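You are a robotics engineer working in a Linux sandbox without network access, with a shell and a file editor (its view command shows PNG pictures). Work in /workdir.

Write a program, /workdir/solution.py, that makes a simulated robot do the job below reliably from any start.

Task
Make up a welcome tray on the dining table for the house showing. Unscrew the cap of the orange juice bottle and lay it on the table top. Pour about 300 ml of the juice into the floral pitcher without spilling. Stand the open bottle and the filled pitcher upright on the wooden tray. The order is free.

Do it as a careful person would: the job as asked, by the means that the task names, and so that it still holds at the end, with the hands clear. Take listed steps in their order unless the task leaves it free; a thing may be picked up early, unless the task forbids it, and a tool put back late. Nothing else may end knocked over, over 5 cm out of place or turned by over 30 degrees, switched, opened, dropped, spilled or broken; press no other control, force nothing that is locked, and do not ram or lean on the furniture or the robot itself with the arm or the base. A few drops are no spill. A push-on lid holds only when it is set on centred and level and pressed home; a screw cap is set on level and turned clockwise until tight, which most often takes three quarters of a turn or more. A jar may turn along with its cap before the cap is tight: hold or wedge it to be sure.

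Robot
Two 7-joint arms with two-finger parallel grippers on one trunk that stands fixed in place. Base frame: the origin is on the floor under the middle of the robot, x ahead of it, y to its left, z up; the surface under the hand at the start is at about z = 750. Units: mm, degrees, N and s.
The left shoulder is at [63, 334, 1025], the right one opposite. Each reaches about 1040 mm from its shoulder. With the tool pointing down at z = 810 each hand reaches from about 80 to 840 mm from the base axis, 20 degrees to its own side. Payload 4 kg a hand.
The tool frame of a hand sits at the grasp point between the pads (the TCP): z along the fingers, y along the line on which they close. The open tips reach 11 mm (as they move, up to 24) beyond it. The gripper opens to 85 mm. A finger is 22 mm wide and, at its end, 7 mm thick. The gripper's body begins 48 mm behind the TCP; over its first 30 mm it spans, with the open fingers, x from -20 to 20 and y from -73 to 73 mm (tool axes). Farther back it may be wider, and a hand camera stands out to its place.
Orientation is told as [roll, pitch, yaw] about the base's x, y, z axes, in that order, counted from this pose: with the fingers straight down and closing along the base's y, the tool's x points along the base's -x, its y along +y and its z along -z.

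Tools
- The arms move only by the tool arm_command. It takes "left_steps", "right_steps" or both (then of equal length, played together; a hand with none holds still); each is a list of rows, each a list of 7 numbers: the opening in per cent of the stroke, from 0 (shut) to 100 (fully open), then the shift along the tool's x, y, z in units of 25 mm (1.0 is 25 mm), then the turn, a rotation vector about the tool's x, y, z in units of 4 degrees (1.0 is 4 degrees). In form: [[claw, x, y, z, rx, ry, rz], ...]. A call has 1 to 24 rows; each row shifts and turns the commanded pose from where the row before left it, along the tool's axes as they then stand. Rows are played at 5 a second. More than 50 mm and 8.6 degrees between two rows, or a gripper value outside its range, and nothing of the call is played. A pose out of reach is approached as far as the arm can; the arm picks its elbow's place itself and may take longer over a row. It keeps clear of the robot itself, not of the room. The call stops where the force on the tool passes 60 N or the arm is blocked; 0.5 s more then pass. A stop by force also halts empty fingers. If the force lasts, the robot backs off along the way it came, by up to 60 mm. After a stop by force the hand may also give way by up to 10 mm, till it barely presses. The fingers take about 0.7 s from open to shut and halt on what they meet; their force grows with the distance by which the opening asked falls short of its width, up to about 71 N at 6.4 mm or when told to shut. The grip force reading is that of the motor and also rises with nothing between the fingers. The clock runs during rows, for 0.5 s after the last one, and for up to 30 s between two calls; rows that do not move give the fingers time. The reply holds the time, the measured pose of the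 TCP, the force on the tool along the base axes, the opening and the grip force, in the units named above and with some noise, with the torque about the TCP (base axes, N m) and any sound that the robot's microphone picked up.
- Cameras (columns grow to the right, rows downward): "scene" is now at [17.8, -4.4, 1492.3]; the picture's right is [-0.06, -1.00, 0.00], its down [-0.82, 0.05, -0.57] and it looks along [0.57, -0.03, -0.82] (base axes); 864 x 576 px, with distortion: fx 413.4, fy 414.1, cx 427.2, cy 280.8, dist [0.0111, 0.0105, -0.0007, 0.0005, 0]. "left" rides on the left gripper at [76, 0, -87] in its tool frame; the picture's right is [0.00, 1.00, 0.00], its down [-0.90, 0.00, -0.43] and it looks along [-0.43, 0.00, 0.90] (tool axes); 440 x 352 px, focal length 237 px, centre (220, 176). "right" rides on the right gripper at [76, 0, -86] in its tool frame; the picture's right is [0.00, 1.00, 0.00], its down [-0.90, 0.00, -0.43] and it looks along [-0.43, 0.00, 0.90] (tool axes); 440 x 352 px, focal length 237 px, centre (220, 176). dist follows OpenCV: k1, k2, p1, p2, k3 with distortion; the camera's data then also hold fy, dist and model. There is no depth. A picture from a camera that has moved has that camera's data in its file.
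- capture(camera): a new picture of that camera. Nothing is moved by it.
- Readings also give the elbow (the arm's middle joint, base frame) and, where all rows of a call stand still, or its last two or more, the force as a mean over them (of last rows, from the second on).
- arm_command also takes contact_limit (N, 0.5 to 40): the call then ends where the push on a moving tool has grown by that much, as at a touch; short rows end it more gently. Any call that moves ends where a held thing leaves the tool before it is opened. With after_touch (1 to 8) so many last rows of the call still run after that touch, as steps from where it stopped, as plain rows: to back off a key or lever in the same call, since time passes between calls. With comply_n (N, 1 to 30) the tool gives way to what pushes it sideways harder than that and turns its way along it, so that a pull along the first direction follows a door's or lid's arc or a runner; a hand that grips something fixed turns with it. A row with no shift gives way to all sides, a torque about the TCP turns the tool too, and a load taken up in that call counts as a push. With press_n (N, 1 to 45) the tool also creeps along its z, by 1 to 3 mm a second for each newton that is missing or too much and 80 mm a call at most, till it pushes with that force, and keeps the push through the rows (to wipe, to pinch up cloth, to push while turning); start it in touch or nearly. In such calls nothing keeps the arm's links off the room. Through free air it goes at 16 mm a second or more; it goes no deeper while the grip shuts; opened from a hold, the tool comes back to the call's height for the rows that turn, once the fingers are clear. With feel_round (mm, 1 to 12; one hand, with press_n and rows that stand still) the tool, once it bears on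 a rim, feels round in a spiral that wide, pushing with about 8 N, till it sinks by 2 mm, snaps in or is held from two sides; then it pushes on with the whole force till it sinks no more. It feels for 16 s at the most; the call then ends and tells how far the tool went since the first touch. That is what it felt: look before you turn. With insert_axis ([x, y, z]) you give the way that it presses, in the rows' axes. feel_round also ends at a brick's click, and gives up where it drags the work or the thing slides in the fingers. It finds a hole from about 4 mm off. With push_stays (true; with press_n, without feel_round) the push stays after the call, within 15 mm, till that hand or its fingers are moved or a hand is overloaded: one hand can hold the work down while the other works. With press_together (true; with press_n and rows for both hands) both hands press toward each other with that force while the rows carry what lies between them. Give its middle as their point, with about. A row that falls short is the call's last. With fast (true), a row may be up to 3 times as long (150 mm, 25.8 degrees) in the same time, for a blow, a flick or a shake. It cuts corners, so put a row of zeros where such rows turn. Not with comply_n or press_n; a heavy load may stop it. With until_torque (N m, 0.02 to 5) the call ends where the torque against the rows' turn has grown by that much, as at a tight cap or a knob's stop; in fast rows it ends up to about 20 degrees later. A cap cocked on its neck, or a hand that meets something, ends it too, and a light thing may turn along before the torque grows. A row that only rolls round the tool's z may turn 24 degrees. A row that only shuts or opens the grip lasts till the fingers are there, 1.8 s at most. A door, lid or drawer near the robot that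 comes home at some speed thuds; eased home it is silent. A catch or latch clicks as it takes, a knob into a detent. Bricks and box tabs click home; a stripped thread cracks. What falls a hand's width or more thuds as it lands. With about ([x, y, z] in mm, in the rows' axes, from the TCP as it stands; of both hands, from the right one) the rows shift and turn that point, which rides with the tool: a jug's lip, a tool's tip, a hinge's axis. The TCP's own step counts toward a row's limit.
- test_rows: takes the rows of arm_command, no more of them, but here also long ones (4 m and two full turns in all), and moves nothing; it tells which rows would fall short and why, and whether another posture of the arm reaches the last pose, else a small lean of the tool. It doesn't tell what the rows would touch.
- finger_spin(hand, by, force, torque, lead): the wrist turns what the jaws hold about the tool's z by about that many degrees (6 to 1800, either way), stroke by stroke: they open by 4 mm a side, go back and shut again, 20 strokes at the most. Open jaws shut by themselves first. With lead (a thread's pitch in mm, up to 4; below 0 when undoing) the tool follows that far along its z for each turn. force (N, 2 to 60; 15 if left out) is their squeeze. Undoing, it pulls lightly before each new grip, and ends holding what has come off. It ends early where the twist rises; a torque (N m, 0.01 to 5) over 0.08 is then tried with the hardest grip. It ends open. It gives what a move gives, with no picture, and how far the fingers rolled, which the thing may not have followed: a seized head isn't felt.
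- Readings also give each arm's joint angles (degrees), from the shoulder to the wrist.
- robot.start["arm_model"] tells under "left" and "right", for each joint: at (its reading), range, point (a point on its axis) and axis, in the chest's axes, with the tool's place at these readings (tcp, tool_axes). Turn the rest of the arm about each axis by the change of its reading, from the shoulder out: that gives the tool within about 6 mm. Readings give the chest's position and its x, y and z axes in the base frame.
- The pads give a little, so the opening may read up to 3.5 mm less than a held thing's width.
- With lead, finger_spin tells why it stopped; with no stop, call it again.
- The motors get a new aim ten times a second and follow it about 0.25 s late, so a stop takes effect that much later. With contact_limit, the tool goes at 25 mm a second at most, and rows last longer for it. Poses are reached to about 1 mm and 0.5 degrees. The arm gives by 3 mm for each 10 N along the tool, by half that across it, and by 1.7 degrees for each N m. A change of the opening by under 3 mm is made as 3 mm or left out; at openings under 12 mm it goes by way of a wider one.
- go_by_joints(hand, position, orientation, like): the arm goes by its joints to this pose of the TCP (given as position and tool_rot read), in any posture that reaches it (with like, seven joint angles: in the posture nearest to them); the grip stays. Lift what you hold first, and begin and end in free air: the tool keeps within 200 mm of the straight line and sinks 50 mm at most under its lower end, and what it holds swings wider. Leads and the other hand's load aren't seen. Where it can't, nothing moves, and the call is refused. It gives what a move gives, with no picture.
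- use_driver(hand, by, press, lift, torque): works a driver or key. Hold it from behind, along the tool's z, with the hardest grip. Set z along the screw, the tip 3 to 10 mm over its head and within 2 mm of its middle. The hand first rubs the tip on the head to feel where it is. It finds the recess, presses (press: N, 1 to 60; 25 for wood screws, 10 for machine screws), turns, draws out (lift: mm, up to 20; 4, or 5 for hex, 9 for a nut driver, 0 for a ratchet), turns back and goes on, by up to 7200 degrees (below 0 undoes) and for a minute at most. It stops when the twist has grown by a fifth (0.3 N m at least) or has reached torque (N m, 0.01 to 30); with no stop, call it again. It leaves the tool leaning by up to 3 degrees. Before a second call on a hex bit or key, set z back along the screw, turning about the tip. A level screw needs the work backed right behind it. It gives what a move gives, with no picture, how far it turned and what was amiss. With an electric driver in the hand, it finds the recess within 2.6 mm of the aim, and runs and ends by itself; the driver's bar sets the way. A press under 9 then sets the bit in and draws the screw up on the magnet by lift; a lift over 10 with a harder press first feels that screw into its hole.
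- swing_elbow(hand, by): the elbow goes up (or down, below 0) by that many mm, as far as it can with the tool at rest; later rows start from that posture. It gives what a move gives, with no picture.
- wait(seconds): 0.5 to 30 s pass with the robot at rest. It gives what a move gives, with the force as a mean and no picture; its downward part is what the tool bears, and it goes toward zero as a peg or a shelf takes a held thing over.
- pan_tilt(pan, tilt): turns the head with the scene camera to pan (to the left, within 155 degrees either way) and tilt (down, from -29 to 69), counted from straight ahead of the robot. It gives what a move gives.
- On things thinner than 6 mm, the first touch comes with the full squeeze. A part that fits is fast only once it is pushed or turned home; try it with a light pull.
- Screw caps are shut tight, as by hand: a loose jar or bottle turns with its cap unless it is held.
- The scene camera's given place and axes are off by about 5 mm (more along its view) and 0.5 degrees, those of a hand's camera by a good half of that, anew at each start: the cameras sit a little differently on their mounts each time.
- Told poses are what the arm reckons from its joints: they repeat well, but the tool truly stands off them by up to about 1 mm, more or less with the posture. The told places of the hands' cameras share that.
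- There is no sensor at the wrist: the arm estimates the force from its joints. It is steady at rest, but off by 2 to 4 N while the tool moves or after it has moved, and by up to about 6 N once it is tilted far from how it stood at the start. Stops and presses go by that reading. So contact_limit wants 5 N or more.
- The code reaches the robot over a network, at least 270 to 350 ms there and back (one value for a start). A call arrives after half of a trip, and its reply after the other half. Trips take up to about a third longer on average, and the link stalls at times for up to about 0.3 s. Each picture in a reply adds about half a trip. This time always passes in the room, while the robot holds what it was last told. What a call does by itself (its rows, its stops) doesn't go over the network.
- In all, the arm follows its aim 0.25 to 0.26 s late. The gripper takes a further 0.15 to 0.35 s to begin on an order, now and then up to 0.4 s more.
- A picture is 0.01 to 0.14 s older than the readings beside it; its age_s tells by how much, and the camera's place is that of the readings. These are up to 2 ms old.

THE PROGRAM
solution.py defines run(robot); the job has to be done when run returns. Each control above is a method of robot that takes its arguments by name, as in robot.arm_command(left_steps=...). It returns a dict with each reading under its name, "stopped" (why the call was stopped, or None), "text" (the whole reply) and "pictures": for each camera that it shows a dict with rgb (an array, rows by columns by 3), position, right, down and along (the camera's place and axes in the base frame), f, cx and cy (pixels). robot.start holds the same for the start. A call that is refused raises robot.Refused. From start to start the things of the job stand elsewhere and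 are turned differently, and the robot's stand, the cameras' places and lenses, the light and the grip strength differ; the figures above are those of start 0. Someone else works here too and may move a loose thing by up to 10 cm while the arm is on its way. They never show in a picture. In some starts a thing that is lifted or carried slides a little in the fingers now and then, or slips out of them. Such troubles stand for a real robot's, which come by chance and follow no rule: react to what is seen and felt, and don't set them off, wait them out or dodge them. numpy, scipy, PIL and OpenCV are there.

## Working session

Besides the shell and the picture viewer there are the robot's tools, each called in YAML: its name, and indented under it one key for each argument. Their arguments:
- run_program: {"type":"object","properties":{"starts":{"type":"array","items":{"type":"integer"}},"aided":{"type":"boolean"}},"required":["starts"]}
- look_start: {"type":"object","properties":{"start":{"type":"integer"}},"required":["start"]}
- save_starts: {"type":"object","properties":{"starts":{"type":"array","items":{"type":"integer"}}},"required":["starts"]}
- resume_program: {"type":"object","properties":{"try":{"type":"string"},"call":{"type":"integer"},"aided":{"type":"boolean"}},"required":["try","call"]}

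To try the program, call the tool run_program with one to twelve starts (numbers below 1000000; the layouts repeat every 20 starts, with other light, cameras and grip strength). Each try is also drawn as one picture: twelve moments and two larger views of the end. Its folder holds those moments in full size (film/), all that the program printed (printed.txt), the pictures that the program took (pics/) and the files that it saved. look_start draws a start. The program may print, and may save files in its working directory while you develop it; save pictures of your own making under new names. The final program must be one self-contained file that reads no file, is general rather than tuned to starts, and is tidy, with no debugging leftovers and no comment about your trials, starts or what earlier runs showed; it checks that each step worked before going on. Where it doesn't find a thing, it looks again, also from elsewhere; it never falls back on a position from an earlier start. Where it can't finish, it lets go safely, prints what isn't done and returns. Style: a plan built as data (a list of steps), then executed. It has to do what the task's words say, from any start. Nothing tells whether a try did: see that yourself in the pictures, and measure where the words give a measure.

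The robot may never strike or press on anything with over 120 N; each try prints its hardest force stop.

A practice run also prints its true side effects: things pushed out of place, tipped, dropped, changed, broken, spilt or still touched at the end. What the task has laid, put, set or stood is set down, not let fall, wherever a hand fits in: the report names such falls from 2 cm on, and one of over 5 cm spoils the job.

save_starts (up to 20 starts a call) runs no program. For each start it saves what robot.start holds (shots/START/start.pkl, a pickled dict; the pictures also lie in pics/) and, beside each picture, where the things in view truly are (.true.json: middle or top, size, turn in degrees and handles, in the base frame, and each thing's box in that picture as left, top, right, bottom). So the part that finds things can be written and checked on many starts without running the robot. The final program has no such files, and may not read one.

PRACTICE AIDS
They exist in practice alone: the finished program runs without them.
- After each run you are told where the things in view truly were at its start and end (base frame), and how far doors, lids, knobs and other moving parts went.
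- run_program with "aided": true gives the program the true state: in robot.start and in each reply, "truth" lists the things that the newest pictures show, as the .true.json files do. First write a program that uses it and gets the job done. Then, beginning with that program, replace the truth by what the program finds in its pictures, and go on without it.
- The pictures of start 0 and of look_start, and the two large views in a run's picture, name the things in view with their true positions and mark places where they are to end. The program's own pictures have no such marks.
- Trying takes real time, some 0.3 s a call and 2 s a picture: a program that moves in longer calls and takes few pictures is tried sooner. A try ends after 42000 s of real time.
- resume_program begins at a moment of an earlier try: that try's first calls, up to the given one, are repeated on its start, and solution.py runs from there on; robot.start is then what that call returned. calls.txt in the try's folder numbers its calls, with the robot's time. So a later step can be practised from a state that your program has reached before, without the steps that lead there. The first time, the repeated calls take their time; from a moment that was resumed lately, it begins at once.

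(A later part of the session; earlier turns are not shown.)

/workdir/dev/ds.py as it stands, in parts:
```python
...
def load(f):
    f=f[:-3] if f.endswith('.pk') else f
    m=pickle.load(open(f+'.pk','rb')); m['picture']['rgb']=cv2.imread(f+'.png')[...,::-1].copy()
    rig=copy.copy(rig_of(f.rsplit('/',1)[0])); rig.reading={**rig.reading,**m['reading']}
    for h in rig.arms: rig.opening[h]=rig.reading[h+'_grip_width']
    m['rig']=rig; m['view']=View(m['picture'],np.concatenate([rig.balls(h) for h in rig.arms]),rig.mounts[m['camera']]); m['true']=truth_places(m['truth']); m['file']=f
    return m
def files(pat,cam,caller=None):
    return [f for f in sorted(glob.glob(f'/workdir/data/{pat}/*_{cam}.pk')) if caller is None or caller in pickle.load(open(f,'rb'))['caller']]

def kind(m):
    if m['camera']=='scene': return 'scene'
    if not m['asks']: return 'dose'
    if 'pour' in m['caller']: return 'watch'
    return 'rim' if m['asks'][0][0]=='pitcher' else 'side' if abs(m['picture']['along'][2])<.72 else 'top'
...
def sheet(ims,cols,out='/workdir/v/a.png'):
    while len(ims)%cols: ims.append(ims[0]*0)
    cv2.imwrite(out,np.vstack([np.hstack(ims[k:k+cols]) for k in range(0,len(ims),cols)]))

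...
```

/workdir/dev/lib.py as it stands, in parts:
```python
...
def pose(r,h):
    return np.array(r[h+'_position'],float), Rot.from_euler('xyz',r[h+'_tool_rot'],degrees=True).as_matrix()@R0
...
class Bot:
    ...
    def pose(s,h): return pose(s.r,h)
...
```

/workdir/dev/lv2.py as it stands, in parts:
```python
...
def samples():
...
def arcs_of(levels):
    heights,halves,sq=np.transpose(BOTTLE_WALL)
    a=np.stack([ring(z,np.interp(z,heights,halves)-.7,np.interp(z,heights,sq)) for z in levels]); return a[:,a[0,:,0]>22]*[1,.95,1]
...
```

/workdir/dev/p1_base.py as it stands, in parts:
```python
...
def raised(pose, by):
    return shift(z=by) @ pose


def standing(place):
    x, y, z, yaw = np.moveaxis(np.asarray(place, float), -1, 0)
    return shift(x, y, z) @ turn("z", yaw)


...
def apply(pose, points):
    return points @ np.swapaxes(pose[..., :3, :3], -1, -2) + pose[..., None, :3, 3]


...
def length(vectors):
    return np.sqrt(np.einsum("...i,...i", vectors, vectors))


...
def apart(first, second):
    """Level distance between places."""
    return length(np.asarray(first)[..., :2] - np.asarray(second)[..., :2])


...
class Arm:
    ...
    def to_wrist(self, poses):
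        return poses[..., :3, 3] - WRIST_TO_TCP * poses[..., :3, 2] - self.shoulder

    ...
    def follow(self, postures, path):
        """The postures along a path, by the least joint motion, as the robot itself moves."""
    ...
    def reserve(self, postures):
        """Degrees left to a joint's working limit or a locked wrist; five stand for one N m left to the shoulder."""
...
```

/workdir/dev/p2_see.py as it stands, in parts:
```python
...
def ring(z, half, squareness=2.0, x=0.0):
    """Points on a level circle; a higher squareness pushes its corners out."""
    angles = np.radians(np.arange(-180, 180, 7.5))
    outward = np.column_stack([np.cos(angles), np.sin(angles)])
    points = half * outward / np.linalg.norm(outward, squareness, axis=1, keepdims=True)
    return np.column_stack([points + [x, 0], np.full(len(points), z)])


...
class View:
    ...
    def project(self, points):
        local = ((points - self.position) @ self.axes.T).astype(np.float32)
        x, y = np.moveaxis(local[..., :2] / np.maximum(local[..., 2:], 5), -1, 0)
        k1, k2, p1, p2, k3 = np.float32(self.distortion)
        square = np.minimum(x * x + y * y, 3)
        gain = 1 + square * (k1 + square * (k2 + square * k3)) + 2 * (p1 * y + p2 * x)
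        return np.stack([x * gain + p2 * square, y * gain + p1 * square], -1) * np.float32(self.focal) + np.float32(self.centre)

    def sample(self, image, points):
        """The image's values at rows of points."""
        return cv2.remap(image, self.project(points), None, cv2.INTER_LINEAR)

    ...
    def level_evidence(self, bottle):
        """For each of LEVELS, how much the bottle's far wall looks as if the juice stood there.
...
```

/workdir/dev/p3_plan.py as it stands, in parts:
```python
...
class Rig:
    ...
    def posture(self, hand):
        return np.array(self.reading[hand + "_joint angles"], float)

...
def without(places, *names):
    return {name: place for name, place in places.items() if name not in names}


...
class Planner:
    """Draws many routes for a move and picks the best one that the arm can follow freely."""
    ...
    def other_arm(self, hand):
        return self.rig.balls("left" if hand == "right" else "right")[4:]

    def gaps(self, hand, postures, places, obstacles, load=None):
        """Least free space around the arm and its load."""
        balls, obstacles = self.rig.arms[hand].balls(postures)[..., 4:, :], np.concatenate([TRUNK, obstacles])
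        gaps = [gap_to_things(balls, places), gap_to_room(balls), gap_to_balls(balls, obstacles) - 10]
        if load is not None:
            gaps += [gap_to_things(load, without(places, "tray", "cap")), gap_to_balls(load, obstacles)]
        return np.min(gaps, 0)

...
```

```bash
cd /workdir; cl() { sed 's/ T=\[[^]]*\]//; s/arm_co //; s/stopped in //' | cut -c1-230; }; grep -v "see \|capture\|go_by\|pan_ti" data/012_start209/log.txt | cl | sed -n 5,125p
```

```text
  14 t=44 r p=[ 514 -402  980] w=47.2/0 F=[1.7 0.  1.5]
  16 t=46 r p=[ 510 -401  981] w=47.2/0 F=[0.9 0.5 0.4]
  18 t=50 r p=[ 520 -390  933] w=47.2/0 F=[1.5 0.8 1.2]
  19 t=51 r p=[ 521 -390  934] w=6.3/71 F=[4.1 1.9 2.5] held pitcher off=[-1.2 -1.5 -1.2] tilt=0
  20 t=53 r p=[ 521 -389 1015] w=0.0/56 F=[ 0.6  0.1 -0.1] STOP row 5 (right hand): the held thing left the tool held pitcher off=[-10.2 -25.5 -79.8] tilt=2
Trouble: the right hand did not get through: row 5 (right hand): the held thing left the tool; the commanded pose is now the measured one
  21 t=55 r p=[ 522 -388 1015] w=47.2/0 F=[ 1.1  0.  -0.3]
  22 t=56 r p=[ 514 -402 1068] w=47.2/0 F=[2.2 1.2 0.8]
Next: find the tray, the pitcher and the bottle
Next: stand the pitcher on the tray
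  28 t=73 r p=[ 290 -500 1180] w=47.2/0 F=[2.  2.4 0.4]
  32 t=79 r p=[ 553 -446 1047] w=47.2/0 F=[1.3 0.3 0.7]
  34 t=82 r p=[ 549 -426  981] w=47.2/0 F=[3.  2.  1.2]
  36 t=83 r p=[ 552 -429  981] w=47.2/0 F=[3.3 2.5 0.3]
  38 t=87 r p=[ 548 -413  933] w=47.2/0 F=[2.2 0.1 0.5]
  39 t=89 r p=[ 548 -413  933] w=5.2/70 F=[2.3 0.6 0.8] held pitcher off=[-1.6 -1.5 -0.6] tilt=0
  40 t=92 r p=[ 548 -412 1025] w=0.0/58 F=[ 2.2  1.9 -0.4] STOP row 6 (right hand): the held thing left the tool held pitcher off=[  6.  -19.3 -89.7] tilt=2
Trouble: the right hand did not get through: row 6 (right hand): the held thing left the tool; the commanded pose is now the measured one
  41 t=94 r p=[ 548 -412 1025] w=47.2/0 F=[ 2.3  1.9 -0.4]
  42 t=95 r p=[ 551 -428 1078] w=47.2/0 F=[ 2.4 -0.9  1.2]
Next: find the tray, the pitcher and the bottle
Next: stand the pitcher on the tray
  47 t=105 r p=[ 290 -500 1180] w=47.2/0 F=[2.8 0.6 1.4]
  50 t=110 r p=[ 494 -455 1048] w=47.2/0 F=[0.8 0.2 0. ]
  52 t=112 r p=[ 503 -437  980] w=47.2/0 F=[2.6 1.5 0.9]
  54 t=114 r p=[ 503 -437  981] w=47.2/0 F=[3. 1. 1.]
  56 t=118 r p=[ 510 -424  933] w=47.2/0 F=[1.1 0.8 0.7]
  57 t=120 r p=[ 510 -424  933] w=6.3/72 F=[0.8 0.2 0.6] held pitcher off=[-1.5 -1.6 -0.8] tilt=0
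  58 t=122 r p=[ 510 -422 1025] w=6.3/72 F=[ 2.3  1.1 -5.9] held pitcher off=[-2.  -1.5 -1.3] tilt=2
  59 t=126 r p=[ 529 -131 1026] w=6.3/72 F=[ 2.7  1.7 -6.8] held pitcher off=[-1.7 -2.2 -1.6] tilt=1
  60 t=132 r p=[ 543  172 1026] w=6.3/71 F=[ 3.5  1.5 -5.7] held pitcher off=[-1.7 -1.6 -1.8] tilt=1
  61 t=133 r p=[541 175 972] w=6.3/72 F=[ 2.1  1.5 -3.9] held pitcher off=[-1.8 -1.6 -1.5] tilt=1
  63 t=139 r p=[541 175 943] w=6.3/71 F=[ 1.8  1.3 -2.6] STOP row 21 (right hand): touch held pitcher off=[-1.7 -2.6 -0.9] tilt=1
  64 t=142 r p=[541 175 942] w=47.6/0 F=[1.2 2.  1.8]
  65 t=143 r p=[535 159 996] w=47.6/0 F=[ 1.5  2.7 -0.9]
Next: find the tray, the pitcher and the bottle
Next: take hold of the bottle
  70 t=152 r p=[ 290 -500 1180] w=85.0/0 F=[ 2.5  3.  -0.2]
  75 t=165 r p=[ 450 -162  881] w=85.0/0 F=[ 0.2 -0.5  0.7]
  77 t=168 r p=[425 -89 864] w=85.0/0 F=[0.7 1.6 0.1]
  79 t=170 r p=[421 -90 865] w=85.0/0 F=[0.4 1.6 1.6]
  81 t=174 r p=[395 -26 850] w=85.0/0 F=[1.4 1.7 0. ]
  82 t=176 r p=[395 -26 850] w=66.8/30 F=[ 0.  -0.6  3.1] held bottle off=[-1.2  0.3  0.2] tilt=0
level 149.5 1.24 next 112.5 0.13 ml 718
Next: unscrew the cap
  84 t=178 l p=[ 290  500 1180] w=68.2/0 F=[ 0.3 -0.2  0.4]
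  87 t=184 l p=[ 395  -22 1115] w=68.2/0 F=[ 0.9 -0.5 -0.8]
  89 t=186 l p=[ 395  -22 1049] w=68.2/0 F=[ 2.4 -1.3  0.1]
  91 t=188 l p=[ 395  -23 1050] w=68.2/0 F=[ 0.3 -0.8 -0.6]
  93 t=192 l p=[394 -23 996] w=68.2/0 F=[-0.4  0.4  0.1]
  94 t=222 finger l p=[ 395  -23 1005] w=40.2/70 F=[-0.1 -0.4 -0.1] STOP it has come off its thread and is still held q=[87.1, 42.8, 78.2, 81.9, -41.2, 87.6, -173.6]
  95 t=223 l p=[ 394  -23 1005] w=40.2/70 F=[-0.4 -0.4 -0.1] held cap off=[-0.3 -0.3  0.8] tilt=0
  96 t=229 l p=[ 395  -24 1023] w=40.2/70 F=[ 0.8  0.1 -0.5] held cap off=[ 0.4 -0.5  1.1] tilt=0
  97 t=230 l p=[ 395  -23 1048] w=40.2/70 F=[-1.2 -1.4 -2.6] held cap off=[ 0.1 -0.1  1. ] tilt=0
  98 t=235 l p=[ 395  -23 1048] w=40.2/70 F=[-1.9 -1.2  0.2] held cap off=[ 0.1 -0.1  1. ] tilt=2
  99 t=240 l p=[ 395  -24 1048] w=40.2/70 F=[ 0.1 -0.4 -1.2] held cap off=[-0.1 -0.3  1. ] tilt=1
Next: lay the cap on the table
  100 t=242 l p=[ 395  -24 1048] w=40.2/70 F=[-0.3 -0.6 -1. ] held cap off=[-0.2 -0.3  0.2] tilt=1
  101 t=244 l p=[ 499  -34 1048] w=40.2/70 F=[-1.1 -1.8 -1. ] held cap off=[-0.3 -0.5  0.3] tilt=1
  102 t=247 l p=[602 -45 905] w=40.2/70 F=[-2.3 -0.2 -1.3] held cap off=[-0.   0.2  0.1] tilt=1
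  103 t=249 l p=[602 -45 804] w=40.2/70 F=[-0.8 -1.2 -1.1] held cap off=[ 0.1 -0.   0.6] tilt=1
  105 t=254 l p=[602 -45 774] w=40.2/70 F=[-1.1 -1.2  1.8] STOP row 22 (left hand): touch held cap off=[-0.4  0.1  0.6] tilt=1
  106 t=256 l p=[602 -46 774] w=67.9/0 F=[-1.1 -1.4  1.3]
  107 t=258 l p=[602 -45 829] w=67.9/0 F=[-1.1 -0.8  0.2]
Next: find the tray, the pitcher and the bottle
Next: pour 300 ml into the pitcher
  113 t=269 r p=[396 -26 942] w=67.2/26 F=[-1.6  0.2 -6.5] held bottle off=[ -3.5  -0.  -32.2] tilt=0
  114 t=271 r p=[413  49 942] w=67.2/26 F=[-0.9  0.  -7.2] held bottle off=[ -2.7  -0.  -32.9] tilt=0
  115 t=273 r p=[430 122 956] w=67.2/27 F=[ 0.9  0.5 -8. ] held bottle off=[ -2.8  -0.2 -32.5] tilt=0
tilt 85.4
  119 t=287 r p=[428 130 957] w=67.2/28 F=[ 0.7  1.  -6.3] held bottle off=[ -3.   -0.4 -37.3] tilt=44
  120 t=291 r p=[429 131 958] w=66.8/29 F=[ 0.4  0.2 -6.1] held bottle off=[ -3.3  -0.6 -37.5] tilt=1
Next: stand the bottle on the tray
  124 t=302 r p=[429 130 957] w=66.8/30 F=[ 0.8  0.  -6.9] held bottle off=[ -3.1   0.3 -36.9] tilt=0
  125 t=305 r p=[594  34 959] w=66.8/29 F=[ 1.4  0.3 -5.1] held bottle off=[ -3.3   0.  -37.2] tilt=0
  126 t=308 r p=[764 132 953] w=66.8/30 F=[ 1.4  0.2 -7. ] held bottle off=[ -3.6  -0.2 -37.5] tilt=1
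  127 t=310 r p=[763 132 896] w=66.8/30 F=[0.5 0.9 2.7] held bottle off=[ -3.3   0.1 -36.6] tilt=0
  129 t=313 r p=[763 132 896] w=66.8/29 F=[ 1.3  1.5 -3.3] STOP row 6 (right hand): touch held bottle off=[ -2.9   0.1 -36.5] tilt=0
  130 t=314 r p=[763 132 896] w=66.8/29 F=[ 1.4  1.4 -3. ] STOP row 4 (right hand): touch held bottle off=[ -3.1   0.1 -36.6] tilt=0
  131 t=316 r p=[763 132 896] w=66.8/29 F=[ 1.   0.9 -2.2] STOP row 5 (right hand): touch held bottle off=[ -2.9   0.1 -36.6] tilt=0
  132 t=318 r p=[763 132 896] w=66.8/29 F=[ 0.4 -0.1 -2.4] STOP row 5 (right hand): touch held bottle off=[ -2.8   0.1 -36.6] tilt=0
Trouble: the bottle found no footing
Next: find the tray, the pitcher and the bottle
Next: stand the bottle on the tray
  135 t=322 r p=[763 133 941] w=66.8/29 F=[ 0.4  0.1 -6.9] held bottle off=[ -2.7   0.1 -36.6] tilt=1
  136 t=323 r p=[762 137 942] w=66.8/29 F=[ 2.2 -0.2 -6.4] held bottle off=[ -3.4  -0.4 -37. ] tilt=0
  137 t=325 r p=[762 143 942] w=66.8/29 F=[ 1.6 -0.2 -6.8] held bottle off=[ -3.4   0.3 -37.6] tilt=0
  138 t=326 r p=[762 142 896] w=66.8/30 F=[1.5 1.3 3.1] held bottle off=[ -2.7   0.3 -36.5] tilt=0
  140 t=329 r p=[762 141 896] w=66.8/30 F=[ 1.2  0.9 -2. ] STOP row 5 (right hand): touch held bottle off=[ -3.5  -0.1 -36.5] tilt=0
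  141 t=330 r p=[761 141 896] w=66.8/30 F=[ 2.2  0.8 -0.5] STOP row 4 (right hand): touch held bottle off=[ -3.2  -0.3 -36.5] tilt=0
  142 t=332 r p=[761 141 896] w=66.8/30 F=[ 2.5  0.3 -0.9] STOP row 4 (right hand): touch held bottle off=[ -3.2  -0.3 -36.5] tilt=0
  143 t=334 r p=[761 141 896] w=66.8/30 F=[ 3.1  2.3 -1.5] STOP row 4 (right hand): touch held bottle off=[ -3.5   0.5 -36.5] tilt=0
Trouble: the bottle found no footing
Next: find the tray, the pitcher and the bottle
Next: stand the bottle on the tray
  146 t=338 r p=[761 142 941] w=66.8/29 F=[ 2.  -0.3 -8.7] held bottle off=[ -2.5  -0.2 -36.5] tilt=1
  147 t=340 r p=[762 144 941] w=66.8/30 F=[ 2.   0.  -7.3] held bottle off=[ -3.4  -0.5 -36.9] tilt=0
  148 t=341 r p=[762 148 943] w=66.8/30 F=[ 1.7  1.3 -7.9] held bottle off=[ -3.2  -0.2 -36.9] tilt=0
  149 t=342 r p=[764 147 896] w=66.8/30 F=[0.9 0.8 4.7] held bottle off=[ -3.1  -0.1 -36.2] tilt=0
  151 t=345 r p=[764 146 896] w=66.8/29 F=[ 1.2  2.7 -1.9] STOP row 5 (right hand): touch held bottle off=[ -2.6   0.3 -36.2] tilt=0
  152 t=347 r p=[764 147 896] w=66.8/30 F=[ 1.4  2.2 -2.3] STOP row 5 (right hand): touch held bottle off=[ -2.6   0.1 -36.2] tilt=0
  153 t=349 r p=[764 146 896] w=66.8/29 F=[ 1.7  1.2 -2.5] STOP row 5 (right hand): touch held bottle off=[ -2.5   0.1 -36.2] tilt=0
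  154 t=350 r p=[764 146 896] w=66.8/30 F=[ 1.9  1.6 -2.2] STOP row 4 (right hand): touch held bottle off=[ -2.6   0.3 -36.3] tilt=0
Trouble: the bottle found no footing
Next: find the tray, the pitcher and the bottle
Next: stand the bottle on the tray
  157 t=354 r p=[763 146 941] w=66.8/29 F=[ 1.9  0.9 -7.3] held bottle off=[ -3.1   0.2 -36.7] tilt=0
  158 t=356 r p=[764 142 942] w=66.8/29 F=[ 1.6  1.2 -7.7] held bottle off=[ -3.6   0.3 -37.2] tilt=0
  159 t=357 r p=[764 135 941] w=66.8/29 F=[ 0.1 -0.7 -6.4] held bottle off=[ -2.9  -0.5 -36.7] tilt=0
  160 t=359 r p=[766 134 895] w=66.8/30 F=[3.1 2.3 1.8] held bottle off=[ -2.5   0.3 -35.9] tilt=0
  162 t=361 r p=[766 134 895] w=66.8/29 F=[ 2.   2.  -1.9] STOP row 5 (right hand): touch held bottle off=[ -3.6   0.4 -35.9] tilt=0
  163 t=363 r p=[766 134 896] w=66.8/29 F=[ 3.1  1.4 -2.3] STOP row 5 (right hand): touch held bottle off=[ -3.4  -0.  -36.1] tilt=0
  164 t=365 r p=[766 135 896] w=66.8/29 F=[ 2.9  1.5 -1.9] STOP row 5 (right hand): touch held bottle off=[ -3.4  -0.1 -36.1] tilt=0
  165 t=367 r p=[765 135 896] w=66.8/29 F=[ 3.3  0.8 -2.5] STOP row 5 (right hand): touch held bottle off=[ -3.4  -0.2 -36.1] tilt=0
Trouble: the bottle found no footing
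Next: find the tray, the pitcher and the bottle
Next: stand the bottle on the tray
  168 t=370 r p=[765 135 941] w=66.8/29 F=[ 1.5 -0.8 -7.2] held bottle off=[ -3.5   0.1 -36.8] tilt=0
  169 t=372 r p=[764 132 942] w=66.8/29 F=[ 0.3 -0.1 -5.9] held bottle off=[ -3.5   0.2 -36.5] tilt=0
  170 t=373 r p=[760 130 943] w=66.8/29 F=[ 2.7  1.2 -6. ] held bottle off=[ -3.    0.2 -36.3] tilt=0
  171 t=374 r p=[761 130 895] w=66.8/30 F=[-0.1 -0.5  4.3] held bottle off=[ -3.6  -0.1 -35.7] tilt=0
```

```bash
cd /workdir/dev; cat > t15.py <<'E'
from ds import *
m=load(files('012_start216','scene')[-1]); rig=m['rig']; arm=rig.arms['right']; q=rig.posture('right'); print(q,arm.limits.T,arm.reserve(q),length(arm.to_wrist(rig.pose('right'))),m['places'])
path=raised(rig.pose('right'),np.linspace(0,92,5))[None]; Q=arm.follow(q[None],path); print(Q,arm.reserve(Q),length(arm.to_wrist(path)))
P=Planner(rig); print(P.gaps('right',Q,without(m['places'],'bottle'),P.other_arm('right')))
E
python3 t15.py; grep "see bottle" ../data/012_start216/log.txt
```

```text
[-59.4  71.7 -31.1 135.6 108.8 -41.7  10.9] [[-163. -118. -163.   24. -163. -109. -163.]
 [ 163.  118.  163.  139.  163.  109.  163.]] 3.4000000000000057 289.98321676638625 {'tray': array([605.4, 144.4, 750. ,   0.2]), 'pitcher': array([699.3, 115.1, 759. ,  92.9]), 'bottle': array([ 373.8, -189.1,  750. ,   72.4])}
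[[[-59.3  71.7 -31.1 135.6 108.8 -41.7  10.9]
  [-59.7  67.6 -32.6 137.  108.7 -42.8   8. ]
  [-60.1  63.3 -34.  138.1 108.9 -44.3   4.5]
  [-60.7  58.7 -35.6 138.9 109.3 -46.1   0.6]
  [-61.5  54.  -37.1 139.4 109.9 -48.3  -3.8]]] [[ 3.4  2.   0.9  0.1 -0.4]] [[290.  282.  275.7 271.2 268.6]]
[[ 57.1  80.1 103.1 126.1 148.7]]
     see bottle glob 0.78 1.00 err [ 1.4 -7.9  0.   5.2]
     see bottle near 0.82 1.00 err [ 2.2 -8.5  0.   4.4]
     see bottle near 0.69 1.00 err [ 0.7  1.9  0.  -2.5]
     see bottle near 0.57 0.87 err [ 0.5  0.   0.  -0.1]
     see bottle near 0.55 0.72 err [ 1.5  0.7  0.  -2.8]
     see bottle near 0.55 0.72 err [ 0.6 -0.7  0.  -0.6]
```

```bash
cd /workdir/dev; cat > t16.py <<'E'
from lv2 import *
ims=[]
for name,v,B,m in samples()[-12:]:
    im=m['picture']['rgb'][...,::-1].copy(); L=LEVELS[v.level_evidence(B).argmax()]
    for p in v.project(apply(B,ring(LABEL_TOP,37,3.3)[::2])): cv2.circle(im,tuple(int(round(x)) for x in p),1,(255,0,0),-1)
    for p in v.project(apply(B,arcs_of([L])[0])): cv2.circle(im,tuple(int(round(x)) for x in p),1,(0,255,0),-1)
    cv2.putText(im,f'{name} {L}',(2,12),0,0.45,(0,0,255),1); ims.append(im)
sheet(ims,4)
E
python3 t16.py
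```

```text
(no output)
```

View /workdir/v/a.png

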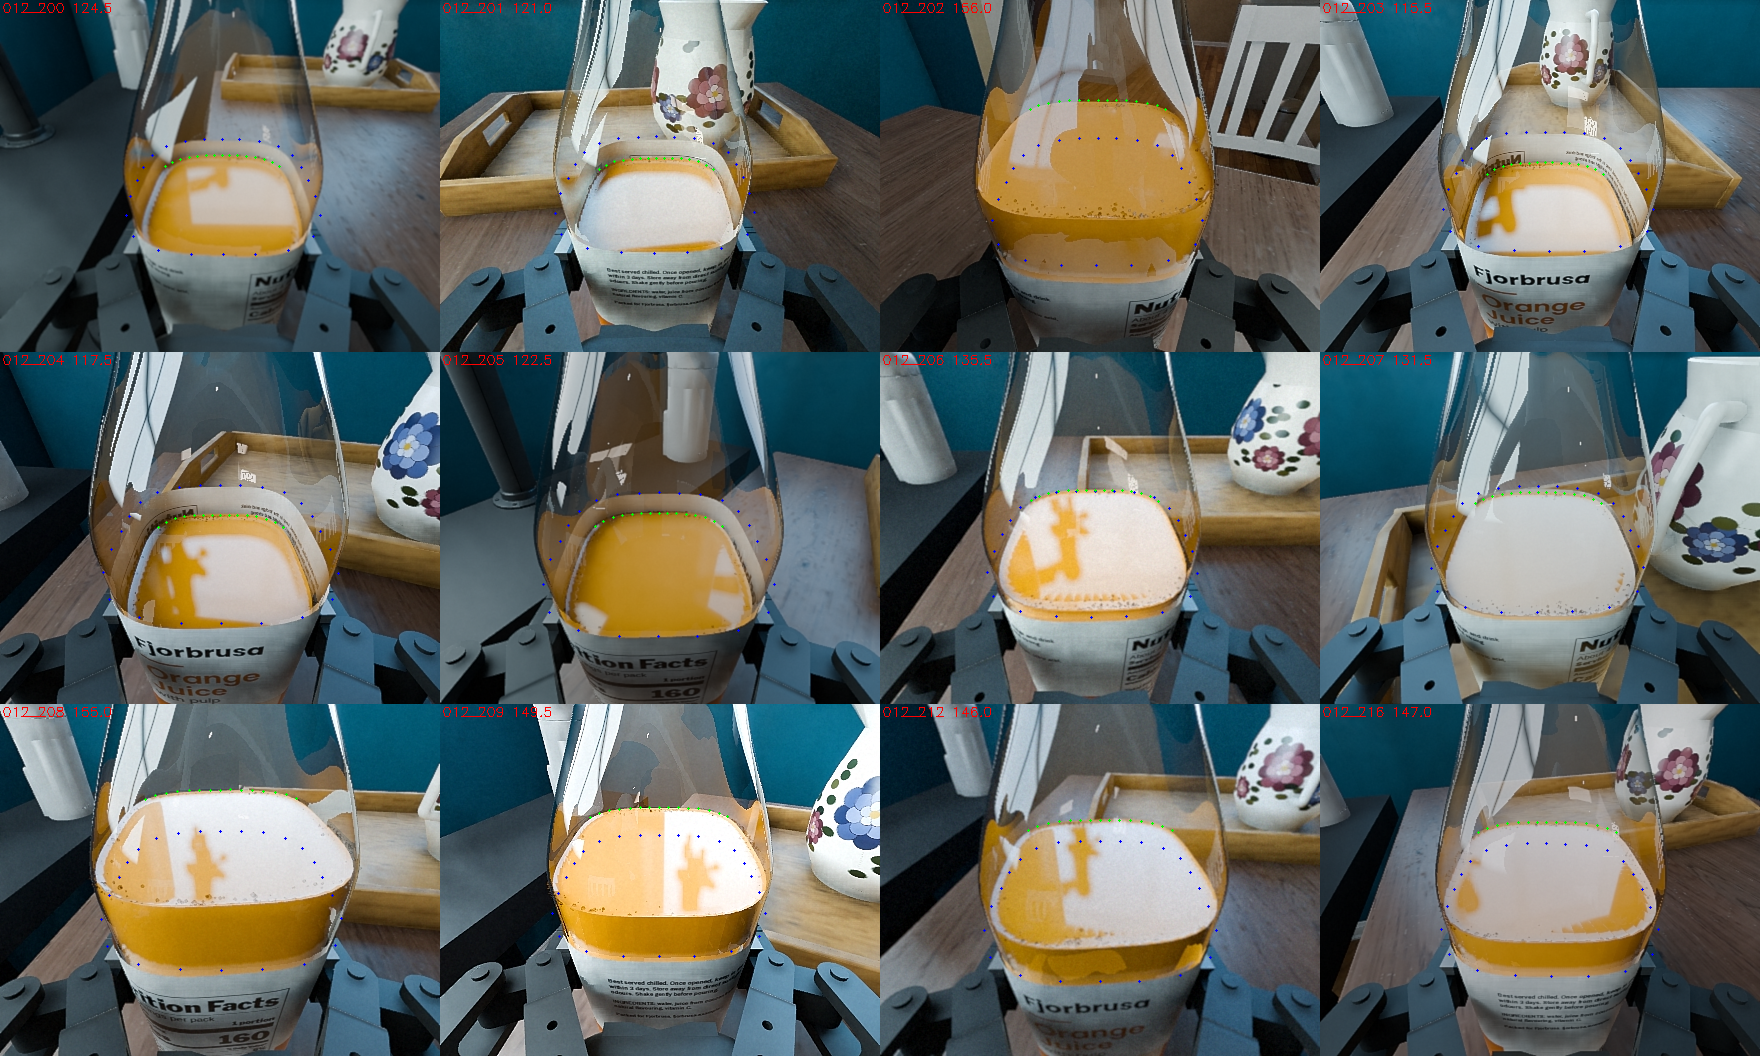

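```bash
cd /workdir/dev; cat > t17.py <<'E'
from ds import *
def yel(v,pts):
    return v.sample(v.logs,pts)@[-2,3,-1]
R={}
for f in sorted(glob.glob('/workdir/data/01*/*_*.pk')):
    m=pickle.load(open(f,'rb'))
    if m['capped'] or 'left' in m['held'] or 'cap' not in m['places']: continue
    if m['camera']=='right' or (m['camera']=='left' and not any(a[0]=='cap' for a in m['asks'])): continue
    m=load(f); v=m['view']; c=m['true']['cap']
    y=yel(v,apply(standing(c),ring(15,8))[None]).mean()
    X,Y=np.meshgrid(np.arange(200,1100,5),np.arange(-600,520,5)); G=np.dstack([X,Y,0*X+765.]); im=cv2.blur(yel(v,G),(5,5)); k=im.argmax(); P=G.reshape(-1,3)
    d=apart(P,c); R.setdefault(m['camera'],[]).append((y,d[k],im.ravel()[d<30].max(),im.ravel()[d>70].max()))
    if d[k]>30: print(f[-22:],R[m['camera']][-1])
np.set_printoptions(precision=2)
for k,a in R.items(): a=np.array(a); print(k,len(a),a.min(0),np.median(a,0),a.max(0))
E
python3 t17.py
cat > t18.py <<'E'
from ds import *
def wall(v,B,lo,hi):
    a=np.linspace(-26,26,27); x=-37*(1-np.abs(a/37)**3.3)**(1/3.3)
    pts=np.stack([np.column_stack([x,a,0*a+z]) for z in range(lo,hi)]); w=v.sample(v.logs,apply(B,pts)); return np.tanh((w[3:]-w[:-3])/.3)
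for d in sorted(glob.glob('/workdir/data/010*')):
    fs=[f for f in files(d.split('/')[-1],'right') if kind(pickle.load(open(f,'rb')))=='dose']; out=[]
    for k,f in enumerate(fs):
        m=load(f); B=m['rig'].pose('right')@np.linalg.inv(m['held']['right'][1]); true=B[2,3]-m['true']['bottle'][2]
        if k==0: ref=wall(m['view'],B,105,145); t0=true
        c=cv2.matchTemplate(wall(m['view'],B,55,155),ref,cv2.TM_CCORR_NORMED)[:,0]; s=50-np.arange(len(c)); far=np.abs(s-s[c.argmax()])>6
        out.append(f'{true-t0:.0f}:{s[c.argmax()]} {c.max():.2f}/{c[far].max():.2f}')
    print(d[-8:],*out,sep='   ')
E
python3 t18.py
```

```text
10_start1/078_scene.pk (np.float64(0.3521372377872467), np.float64(871.6908855781388), np.float64(0.4923374366760254), np.float64(1.5254580497741699))
10_start1/118_scene.pk (np.float64(0.3526980479558309), np.float64(896.0022321400768), np.float64(0.4868935203552246), np.float64(1.4664152908325196))
10_start1/134_scene.pk (np.float64(0.354799081881841), np.float64(896.0022321400768), np.float64(0.48848302841186525), np.float64(1.4308215522766115))
10_start2/086_scene.pk (np.float64(0.10965936382611592), np.float64(763.7571603592336), np.float64(0.12776811599731447), np.float64(1.86289945602417))
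10_start2/115_scene.pk (np.float64(0.7251674036184946), np.float64(757.446367738337), np.float64(0.8626607131958008), np.float64(1.80729190826416))
10_start2/130_scene.pk (np.float64(0.6513286928335825), np.float64(776.6112283504533), np.float64(0.7803119277954101), np.float64(1.7747277355194093))
10_start4/067_scene.pk (np.float64(1.0869498948256175), np.float64(620.4232426336073), np.float64(1.0174542045593262), np.float64(1.8662813758850099))
10_start4/106_scene.pk (np.float64(0.1161370078722636), np.float64(633.6600034718934), np.float64(0.14293434143066405), np.float64(1.8568233299255372))
10_start4/120_scene.pk (np.float64(0.5586994687716166), np.float64(630.3173803727769), np.float64(0.6821767902374267), np.float64(1.8016251850128173))
10_start5/070_scene.pk (np.float64(1.4151287774244945), np.float64(799.8081019844698), np.float64(1.4281228256225587), np.float64(1.5887234592437744))
10_start5/108_scene.pk (np.float64(0.6278298596541086), np.float64(672.4827135324743), np.float64(0.6796780109405518), np.float64(1.4945405387878419))
10_start5/123_scene.pk (np.float64(0.6731495261192322), np.float64(799.8081019844698), np.float64(0.6905460739135743), np.float64(1.4667900466918946))
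10_start6/095_scene.pk (np.float64(0.6927587588628134), np.float64(588.5516120103657), np.float64(1.0376941299438476), np.float64(2.32327844619751))
10_start6/134_scene.pk (np.float64(0.05463666717211405), np.float64(577.8174452195087), np.float64(0.08355310440063476), np.float64(2.405276641845703))
10_start6/148_scene.pk (np.float64(0.4753007193406423), np.float64(567.5852358897296), np.float64(0.6259518527984619), np.float64(2.304650068283081))
10_start7/078_scene.pk (np.float64(0.12565235296885172), np.float64(912.3003891263008), np.float64(0.12117891311645508), np.float64(1.824947395324707))
10_start7/119_scene.pk (np.float64(0.41133514046669006), np.float64(926.3973229667711), np.float64(0.466869478225708), np.float64(1.8142859935760498))
10_start7/135_scene.pk (np.float64(0.3914518157641093), np.float64(749.8246461673556), np.float64(0.42661317825317385), np.float64(1.8171585178375245))
10_start8/092_scene.pk (np.float64(0.058736821015675865), np.float64(767.205969736941), np.float64(0.11466089248657227), np.float64(2.05306360244751))
10_start8/133_scene.pk (np.float64(0.04695597290992737), np.float64(767.205969736941), np.float64(0.08276102066040039), np.float64(2.050602550506592))
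10_start8/147_scene.pk (np.float64(0.7582379380861918), np.float64(767.205969736941), np.float64(0.826969051361084), np.float64(1.9564801025390626))
10_start9/071_scene.pk (np.float64(1.215467353661855), np.float64(758.5545464895719), np.float64(1.2188885116577148), np.float64(1.6173456478118897))
10_start9/109_scene.pk (np.float64(0.5368040800094604), np.float64(754.6787395971878), np.float64(0.6548870849609375), np.float64(1.5305247116088867))
10_start9/124_scene.pk (np.float64(0.5430626273155212), np.float64(761.7151698633814), np.float64(0.6232129669189453), np.float64(1.474996976852417))
1_start100/086_left.pk (np.float64(0.14979271094004312), np.float64(155.72411502397438), np.float64(0.3008645725250244), np.float64(0.8622541046142578))
_start100/091_scene.pk (np.float64(0.32874880234400433), np.float64(718.1399585039117), np.float64(0.7406581211090087), np.float64(1.9348222732543945))
_start100/120_scene.pk (np.float64(0.14440200726191202), np.float64(688.2223477917584), np.float64(0.1673784065246582), np.float64(1.9176417446136476))
_start100/129_scene.pk (np.float64(0.579756885766983), np.float64(721.8032973047435), np.float64(0.6436779689788819), np.float64(1.93503098487854))
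_start103/099_scene.pk (np.float64(0.46561069289843243), np.float64(772.6745757432426), np.float64(0.587738094329834), np.float64(2.348454475402832))
_start103/113_scene.pk (np.float64(0.4909534951051076), np.float64(766.4861381655901), np.float64(0.6269600009918213), np.float64(2.3092766761779786))
_start103/122_scene.pk (np.float64(0.4832067588965098), np.float64(768.5219580467432), np.float64(0.6084806346893311), np.float64(2.276607894897461))
1_start110/068_left.pk (np.float64(0.23871510227521262), np.float64(139.94641831786907), np.float64(0.4676371192932129), np.float64(0.8615231418609619))
_start110/072_scene.pk (np.float64(0.7199311157067617), np.float64(638.8818357098596), np.float64(0.9525237274169922), np.float64(2.4083014488220216))
_start110/086_scene.pk (np.float64(0.042685876290003456), np.float64(697.6890424823941), np.float64(0.05508571624755859), np.float64(2.383856430053711))
_start110/097_scene.pk (np.float64(0.4227729042371114), np.float64(636.2114428395641), np.float64(0.5711403274536133), np.float64(2.3496330642700194))
_start111/110_scene.pk (np.float64(0.28143871823946637), np.float64(668.674061108998), np.float64(0.37687490463256834), np.float64(1.546653871536255))
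_start111/126_scene.pk (np.float64(0.5969471335411072), np.float64(676.0362416320593), np.float64(0.6536986255645753), np.float64(1.6281309032440185))
_start111/137_scene.pk (np.float64(0.5207552909851074), np.float64(676.0362416320593), np.float64(0.6410289478302003), np.float64(1.512220582962036))
1_start112/079_left.pk (np.float64(0.339329332113266), np.float64(164.83931569865243), np.float64(0.4580470848083496), np.float64(0.9118054962158203))
_start112/083_scene.pk (np.float64(0.4307521680990855), np.float64(892.368757857423), np.float64(0.5571660423278809), np.float64(1.5232938957214355))
_start112/111_scene.pk (np.float64(0.4231472611427307), np.float64(913.8282114270712), np.float64(0.5541160011291504), np.float64(1.5778918266296387))
_start112/119_scene.pk (np.float64(0.4367474814256032), np.float64(921.0874008474983), np.float64(0.5628548526763916), np.float64(1.5531365203857421))
1_start113/069_left.pk (np.float64(0.17494196693102518), np.float64(221.35943621178654), np.float64(0.3329625606536865), np.float64(0.7135325050354004))
_start113/073_scene.pk (np.float64(0.3415437738100688), np.float64(628.2117477411578), np.float64(0.48464498519897464), np.float64(2.000834903717041))
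_start113/087_scene.pk (np.float64(0.3734407226244609), np.float64(628.2117477411578), np.float64(0.4690350914001465), np.float64(1.9966321277618408))
_start113/097_scene.pk (np.float64(0.31739699840545654), np.float64(738.9350445066196), np.float64(0.4478218460083008), np.float64(1.8697817134857178))
1_start114/089_left.pk (np.float64(0.14095854759216309), np.float64(139.91783303067555), np.float64(0.3508230495452881), np.float64(0.705086612701416))
_start114/093_scene.pk (np.float64(1.1233775466680527), np.float64(762.9790298559981), np.float64(1.291666488647461), np.float64(1.6353880882263183))
_start114/109_scene.pk (np.float64(0.49298858642578125), np.float64(785.6220465338279), np.float64(0.699595365524292), np.float64(1.606893367767334))
_start114/121_scene.pk (np.float64(0.49767665068308514), np.float64(762.9790298559981), np.float64(0.6819103431701661), np.float64(1.5465074920654298))
1_start115/066_left.pk (np.float64(0.22665080428123474), np.float64(150.7348665704123), np.float64(0.4650889301300049), np.float64(0.6264232826232911))
_start115/070_scene.pk (np.float64(0.32688353459040326), np.float64(737.4455912133451), np.float64(0.9169835090637207), np.float64(1.6408277034759522))
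_start115/087_scene.pk (np.float64(0.10699153939882915), np.float64(743.5764923664545), np.float64(0.21647762298583983), np.float64(1.6156009387969972))
_start115/097_scene.pk (np.float64(0.3007172594467799), np.float64(752.9282834374068), np.float64(0.6102303981781007), np.float64(1.52445237159729))
1_start116/118_left.pk (np.float64(0.13020208477973938), np.float64(235.5949914577982), np.float64(0.21259268760681152), np.float64(0.8068165016174317))
_start116/122_scene.pk (np.float64(0.3561077415943146), np.float64(927.0194172723676), np.float64(0.5073395156860352), np.float64(1.9481603050231935))
_start116/142_scene.pk (np.float64(0.37201839685440063), np.float64(882.145112779071), np.float64(0.5156776237487793), np.float64(2.009237813949585))
_start116/160_scene.pk (np.float64(0.36402947703997296), np.float64(927.0194172723676), np.float64(0.5131737327575684), np.float64(2.0213577842712405))
_start116/168_scene.pk (np.float64(0.35844165086746216), np.float64(878.7974738243164), np.float64(0.5103534698486328), np.float64(1.95505877494812))
_start117/112_scene.pk (np.float64(0.27260061105092365), np.float64(687.3848994559016), np.float64(0.2752786159515381), np.float64(1.4602086067199707))
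_start117/123_scene.pk (np.float64(0.9751460601886114), np.float64(694.015849963097), np.float64(1.1016668128967286), np.float64(1.416418218612671))
1_start118/075_left.pk (np.float64(0.30334166685740155), np.float64(216.6702563805194), np.float64(0.4853332042694092), np.float64(0.8219785881042481))
_start118/079_scene.pk (np.float64(0.049400528271993004), np.float64(855.6523826882036), np.float64(0.06463632583618165), np.float64(1.6587073707580566))
_start118/095_scene.pk (np.float64(0.05410259962081909), np.float64(842.2475883016822), np.float64(0.06156543731689453), np.float64(1.6300149059295654))
_start118/107_scene.pk (np.float64(0.38831833998362225), np.float64(770.7308220124585), np.float64(0.4855487632751465), np.float64(1.6340277767181397))
_start119/093_scene.pk (np.float64(0.7893246958653132), np.float64(652.7457391664843), np.float64(0.9853973293304443), np.float64(1.491304988861084))
_start119/110_scene.pk (np.float64(0.057759612798690796), np.float64(645.830473111946), np.float64(0.057442970275878906), np.float64(1.4980578136444092))
_start119/120_scene.pk (np.float64(0.48874616622924805), np.float64(645.830473111946), np.float64(0.6540350818634033), np.float64(1.406643524169922))
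_start200/086_scene.pk (np.float64(0.15073621273040771), np.float64(718.8226485023966), np.float64(0.21022772789001465), np.float64(1.9542854499816895))
_start200/102_scene.pk (np.float64(0.11058362325032552), np.float64(708.6614142169728), np.float64(0.16555402755737306), np.float64(1.8843265819549562))
_start200/114_scene.pk (np.float64(0.5977572500705719), np.float64(718.8226485023966), np.float64(0.7432522392272949), np.float64(1.8702384090423585))
_start201/085_scene.pk (np.float64(0.15272452433904013), np.float64(715.9888267284623), np.float64(0.2359706687927246), np.float64(1.4500053882598878))
_start201/101_scene.pk (np.float64(0.17126548290252686), np.float64(715.9888267284623), np.float64(0.18981151580810549), np.float64(1.467901782989502))
_start201/110_scene.pk (np.float64(0.6940481066703796), np.float64(706.5302541292906), np.float64(0.863913402557373), np.float64(1.4001420879364015))
_start202/081_scene.pk (np.float64(0.024863600730895996), np.float64(777.4117313238847), np.float64(0.04877840042114258), np.float64(1.7080734157562256))
_start202/095_scene.pk (np.float64(0.03927305340766907), np.float64(777.4117313238847), np.float64(0.052492313385009766), np.float64(1.7009066867828369))
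_start202/105_scene.pk (np.float64(0.47727711995442706), np.float64(790.7268807875447), np.float64(0.5480485534667969), np.float64(1.60301775932312))
_start203/108_scene.pk (np.float64(0.2194046676158905), np.float64(756.3716017937215), np.float64(0.5462727355957031), np.float64(1.7417959594726562))
_start203/124_scene.pk (np.float64(0.09425629178682964), np.float64(753.2283850201079), np.float64(0.3168606758117676), np.float64(1.6941012668609619))
_start203/134_scene.pk (np.float64(0.5806210537751516), np.float64(743.9206946980303), np.float64(0.6836828899383545), np.float64(1.623620023727417))
_start204/087_scene.pk (np.float64(1.339574654897054), np.float64(623.7026535136755), np.float64(1.2150711822509765), np.float64(1.4127038097381592))
_start204/106_scene.pk (np.float64(0.09074452519416809), np.float64(644.2398621631543), np.float64(0.1591290855407715), np.float64(1.4477436256408691))
_start204/116_scene.pk (np.float64(0.6603341003259023), np.float64(644.2398621631543), np.float64(0.7461521339416504), np.float64(1.387748327255249))
_start205/076_scene.pk (np.float64(1.3834390093882878), np.float64(673.1909090295263), np.float64(1.373450984954834), np.float64(2.23581524848938))
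_start205/092_scene.pk (np.float64(1.008763422568639), np.float64(681.7924904250559), np.float64(1.0385510730743408), np.float64(2.2646933937072755))
_start205/103_scene.pk (np.float64(0.7072623670101166), np.float64(667.5822046759486), np.float64(0.7392820549011231), np.float64(2.2014643573760986))
2_start206/100_left.pk (np.float64(0.2671876351038615), np.float64(207.0869382650678), np.float64(0.514633903503418), np.float64(0.8637071418762208))
_start206/104_scene.pk (np.float64(1.0471329738696415), np.float64(680.6504242267098), np.float64(1.0049862670898437), np.float64(1.9293879127502442))
_start206/120_scene.pk (np.float64(0.6485930581887563), np.float64(741.7715281675349), np.float64(0.7877784633636474), np.float64(1.9362503051757813))
_start206/130_scene.pk (np.float64(0.637945681810379), np.float64(683.878644205242), np.float64(0.7060018348693847), np.float64(1.9368653583526612))
2_start207/097_left.pk (np.float64(0.2026791274547577), np.float64(221.19900542271884), np.float64(0.3563000774383545), np.float64(0.6001744937896729))
_start207/101_scene.pk (np.float64(0.4085221588611603), np.float64(910.5542268311098), np.float64(0.5250079345703125), np.float64(1.931562032699585))
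_start207/130_scene.pk (np.float64(0.4343279202779134), np.float64(910.5542268311098), np.float64(0.5538023471832275), np.float64(1.9266307735443116))
_start207/140_scene.pk (np.float64(0.402367224295934), np.float64(910.5542268311098), np.float64(0.5276690292358398), np.float64(1.9185375022888185))
_start208/092_scene.pk (np.float64(0.40264378984769184), np.float64(728.4538420517803), np.float64(0.5865687465667725), np.float64(1.7595663356781006))
_start208/094_scene.pk (np.float64(0.37734099725882214), np.float64(731.7103251970686), np.float64(0.5754148197174073), np.float64(1.79331223487854))
_start208/096_scene.pk (np.float64(0.3913041551907857), np.float64(731.7103251970686), np.float64(0.5845156669616699), np.float64(1.7727898979187011))
_start208/098_scene.pk (np.float64(0.3990066349506378), np.float64(725.2172088415994), np.float64(0.5721160793304444), np.float64(1.8004110336303711))
_start208/100_scene.pk (np.float64(0.41197848816712695), np.float64(713.3617595582202), np.float64(0.5770844841003419), np.float64(1.762839412689209))
2_start209/108_left.pk (np.float64(0.2857196430365245), np.float64(226.29405648403582), np.float64(0.5109014701843262), np.float64(0.6577371311187744))
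_start209/112_scene.pk (np.float64(0.6126700739065806), np.float64(733.0272846217936), np.float64(0.7848212909698487), np.float64(1.9417925357818604))
_start209/128_scene.pk (np.float64(0.3151966333389282), np.float64(723.4390091776914), np.float64(0.47479310989379886), np.float64(1.9074688053131104))
_start209/134_scene.pk (np.float64(0.31337549289067584), np.float64(733.0272846217936), np.float64(0.48224358558654784), np.float64(1.9236008262634279))
_start209/139_scene.pk (np.float64(0.3103700975577037), np.float64(717.149914592479), np.float64(0.4896627140045166), np.float64(1.930104160308838))
_start209/145_scene.pk (np.float64(0.3075468937555949), np.float64(746.0891367658425), np.float64(0.47241541862487796), np.float64(1.9296118354797365))
_start209/150_scene.pk (np.float64(0.3097325662771861), np.float64(723.4390091776914), np.float64(0.484242115020752), np.float64(1.895423803329468))
_start209/156_scene.pk (np.float64(0.3083890974521637), np.float64(723.4390091776914), np.float64(0.47357715606689454), np.float64(1.896835823059082))
_start209/161_scene.pk (np.float64(0.3258213996887207), np.float64(746.0891367658425), np.float64(0.49023558616638185), np.float64(1.9303494167327881))
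_start209/167_scene.pk (np.float64(0.32472777366638184), np.float64(733.0272846217936), np.float64(0.4811803150177002), np.float64(1.9413822078704834))
_start209/172_scene.pk (np.float64(0.31948164105415344), np.float64(736.2635397736329), np.float64(0.4854215717315674), np.float64(1.9290142917633057))
_start209/178_scene.pk (np.float64(0.3109855155150096), np.float64(739.5194385545251), np.float64(0.47673433303833007), np.float64(1.9229752826690674))
_start209/183_scene.pk (np.float64(0.29563139875729877), np.float64(717.149914592479), np.float64(0.4882176303863526), np.float64(1.950813217163086))
2_start212/078_left.pk (np.float64(0.21144070227940878), np.float64(212.9812198293549), np.float64(0.3961014652252197), np.float64(0.7297949409484863))
_start212/083_scene.pk (np.float64(0.411648690700531), np.float64(936.7262140027896), np.float64(0.4918766689300537), np.float64(1.5561446285247804))
_start212/100_scene.pk (np.float64(0.4125772813955943), np.float64(929.4492993165361), np.float64(0.48706046104431155), np.float64(1.6243629932403565))
_start212/110_scene.pk (np.float64(0.4342370927333832), np.float64(929.4492993165361), np.float64(0.5191261386871338), np.float64(1.4890946102142335))
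scene 106 [0.02 6.32 0.05 1.39] [  0.4  736.85   0.55   1.8 ] [  1.7  936.73   1.8    2.41]
left 22 [0.13 4.   0.21 0.38] [  0.31 139.93   0.48   0.61] [  0.74 235.59   0.9    0.91]
0_start1   0:0 1.00/0.20   -0:0 0.69/0.19   3:6 0.45/0.17   13:-10 0.07/0.07
0_start2   0:0 1.00/0.19   0:0 0.66/0.21   5:4 0.50/0.18
0_start4   0:0 1.00/0.23   -0:0 0.76/0.23   0:0 0.73/0.23   0:0 0.74/0.23
0_start5   0:0 1.00/0.23   1:0 0.78/0.21   0:0 0.82/0.21   0:0 0.85/0.23
0_start6   0:0 1.00/0.16   -0:0 0.71/0.15   -0:0 0.73/0.14   -0:0 0.68/0.15
0_start7   0:0 1.00/0.45   -0:0 0.69/0.45   -1:0 0.61/0.46   6:6 0.58/0.39
0_start8   0:0 1.00/0.28   -0:-1 0.60/0.27   -0:0 0.61/0.26   -1:-1 0.61/0.26
0_start9   0:0 1.00/0.25   -1:0 0.75/0.26   -0:0 0.75/0.22   -1:0 0.78/0.24
```

```bash
cd /workdir; for f in data/0*/log.txt; do python3 - $f <<'E'
import re,sys,numpy as np
last={};out=[]
for l in open(sys.argv[1]):
    m=re.match(r'\s+(\d+) .*held (\w+) off=\[([^]]*)\] tilt=(\d+)',l)
    if m:
        o=np.array(m[3].split(),float)
        if m[2] in last and np.linalg.norm(o-last[m[2]])>2.8 and np.linalg.norm(o)>3.5: out.append(f"{m[1]}:{m[2][0]}{o.round().astype(int).tolist()}t{m[4]}".replace(' ',''))
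        last[m[2]]=o
if out: print(sys.argv[1][5:-8],*out[:12])
E
done; grep -h "held bottle" data/010_start1/log.txt | tail -14 | sed 's/.*w=/w=/; s/F=.*held//' | cut -c1-80
```

```text
010_start1 106:b[-3,-1,-8]t80 110:b[-7,-1,-11]t57 122:b[-8,0,-15]t2
010_start2 53:b[1,0,-6]t0 107:b[1,0,-4]t51 117:b[2,0,-10]t1
010_start4 58:c[0,1,-7]t0
010_start7 20:p[-2,0,-5]t1 107:b[-1,-1,-4]t83
011_start103 83:c[2,-1,4]t26 84:c[3,0,8]t41 87:c[2,1,13]t8 88:c[1,0,19]t1 111:b[0,0,-6]t0
011_start116 67:b[4,0,-2]t0
011_start118 80:b[0,0,-6]t0 87:b[-1,0,-12]t1
012_start200 88:b[2,0,-5]t0 89:b[1,1,-8]t0
012_start201 20:p[-2,4,-4]t3 48:b[3,0,-4]t1 50:b[3,0,-9]t0 51:b[2,-1,-13]t0
012_start202 48:b[-5,0,-6]t0 80:b[-4,0,0]t0 88:b[-4,0,-3]t0 94:b[-5,0,-8]t1
012_start206 21:p[-2,0,-6]t1 23:p[-4,2,-11]t1 24:p[-4,2,-18]t2
012_start207 117:b[-1,1,-5]t0 121:b[-2,0,-18]t45
012_start208 86:c[0,-1,-9]t4
012_start209 20:p[-10,-26,-80]t2 40:p[6,-19,-90]t2 113:b[-4,0,-32]t0 119:b[-3,0,-37]t44 181:b[-3,0,-40]t3
w=67.3/28  bottle off=[-1.2 -0.4 -2.7] tilt=48
w=67.3/28  bottle off=[-3.1 -1.  -7.8] tilt=80
w=67.3/28  bottle off=[-2.9 -0.3 -7.3] tilt=93
w=67.3/28  bottle off=[-2.6 -0.6 -7.1] tilt=93
w=67.3/27  bottle off=[ -7.   -0.6 -11.3] tilt=57
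w=67.0/26  bottle off=[ -7.1  -0.3 -12. ] tilt=2
w=67.0/27  bottle off=[ -6.9  -0.1 -11.9] tilt=2
w=67.0/27  bottle off=[ -6.9  -0.2 -11.9] tilt=2
w=67.0/27  bottle off=[ -7.1   0.2 -11.5] tilt=2
w=67.0/26  bottle off=[ -7.3  -0.1 -12.1] tilt=2
w=67.0/26  bottle off=[ -6.9  -0.7 -11.8] tilt=3
w=67.0/27  bottle off=[ -8.3  -0.4 -14.9] tilt=2
w=67.0/26  bottle off=[ -8.1  -0.4 -15.6] tilt=2
w=67.0/27  bottle off=[ -8.    0.2 -15.6] tilt=2
```

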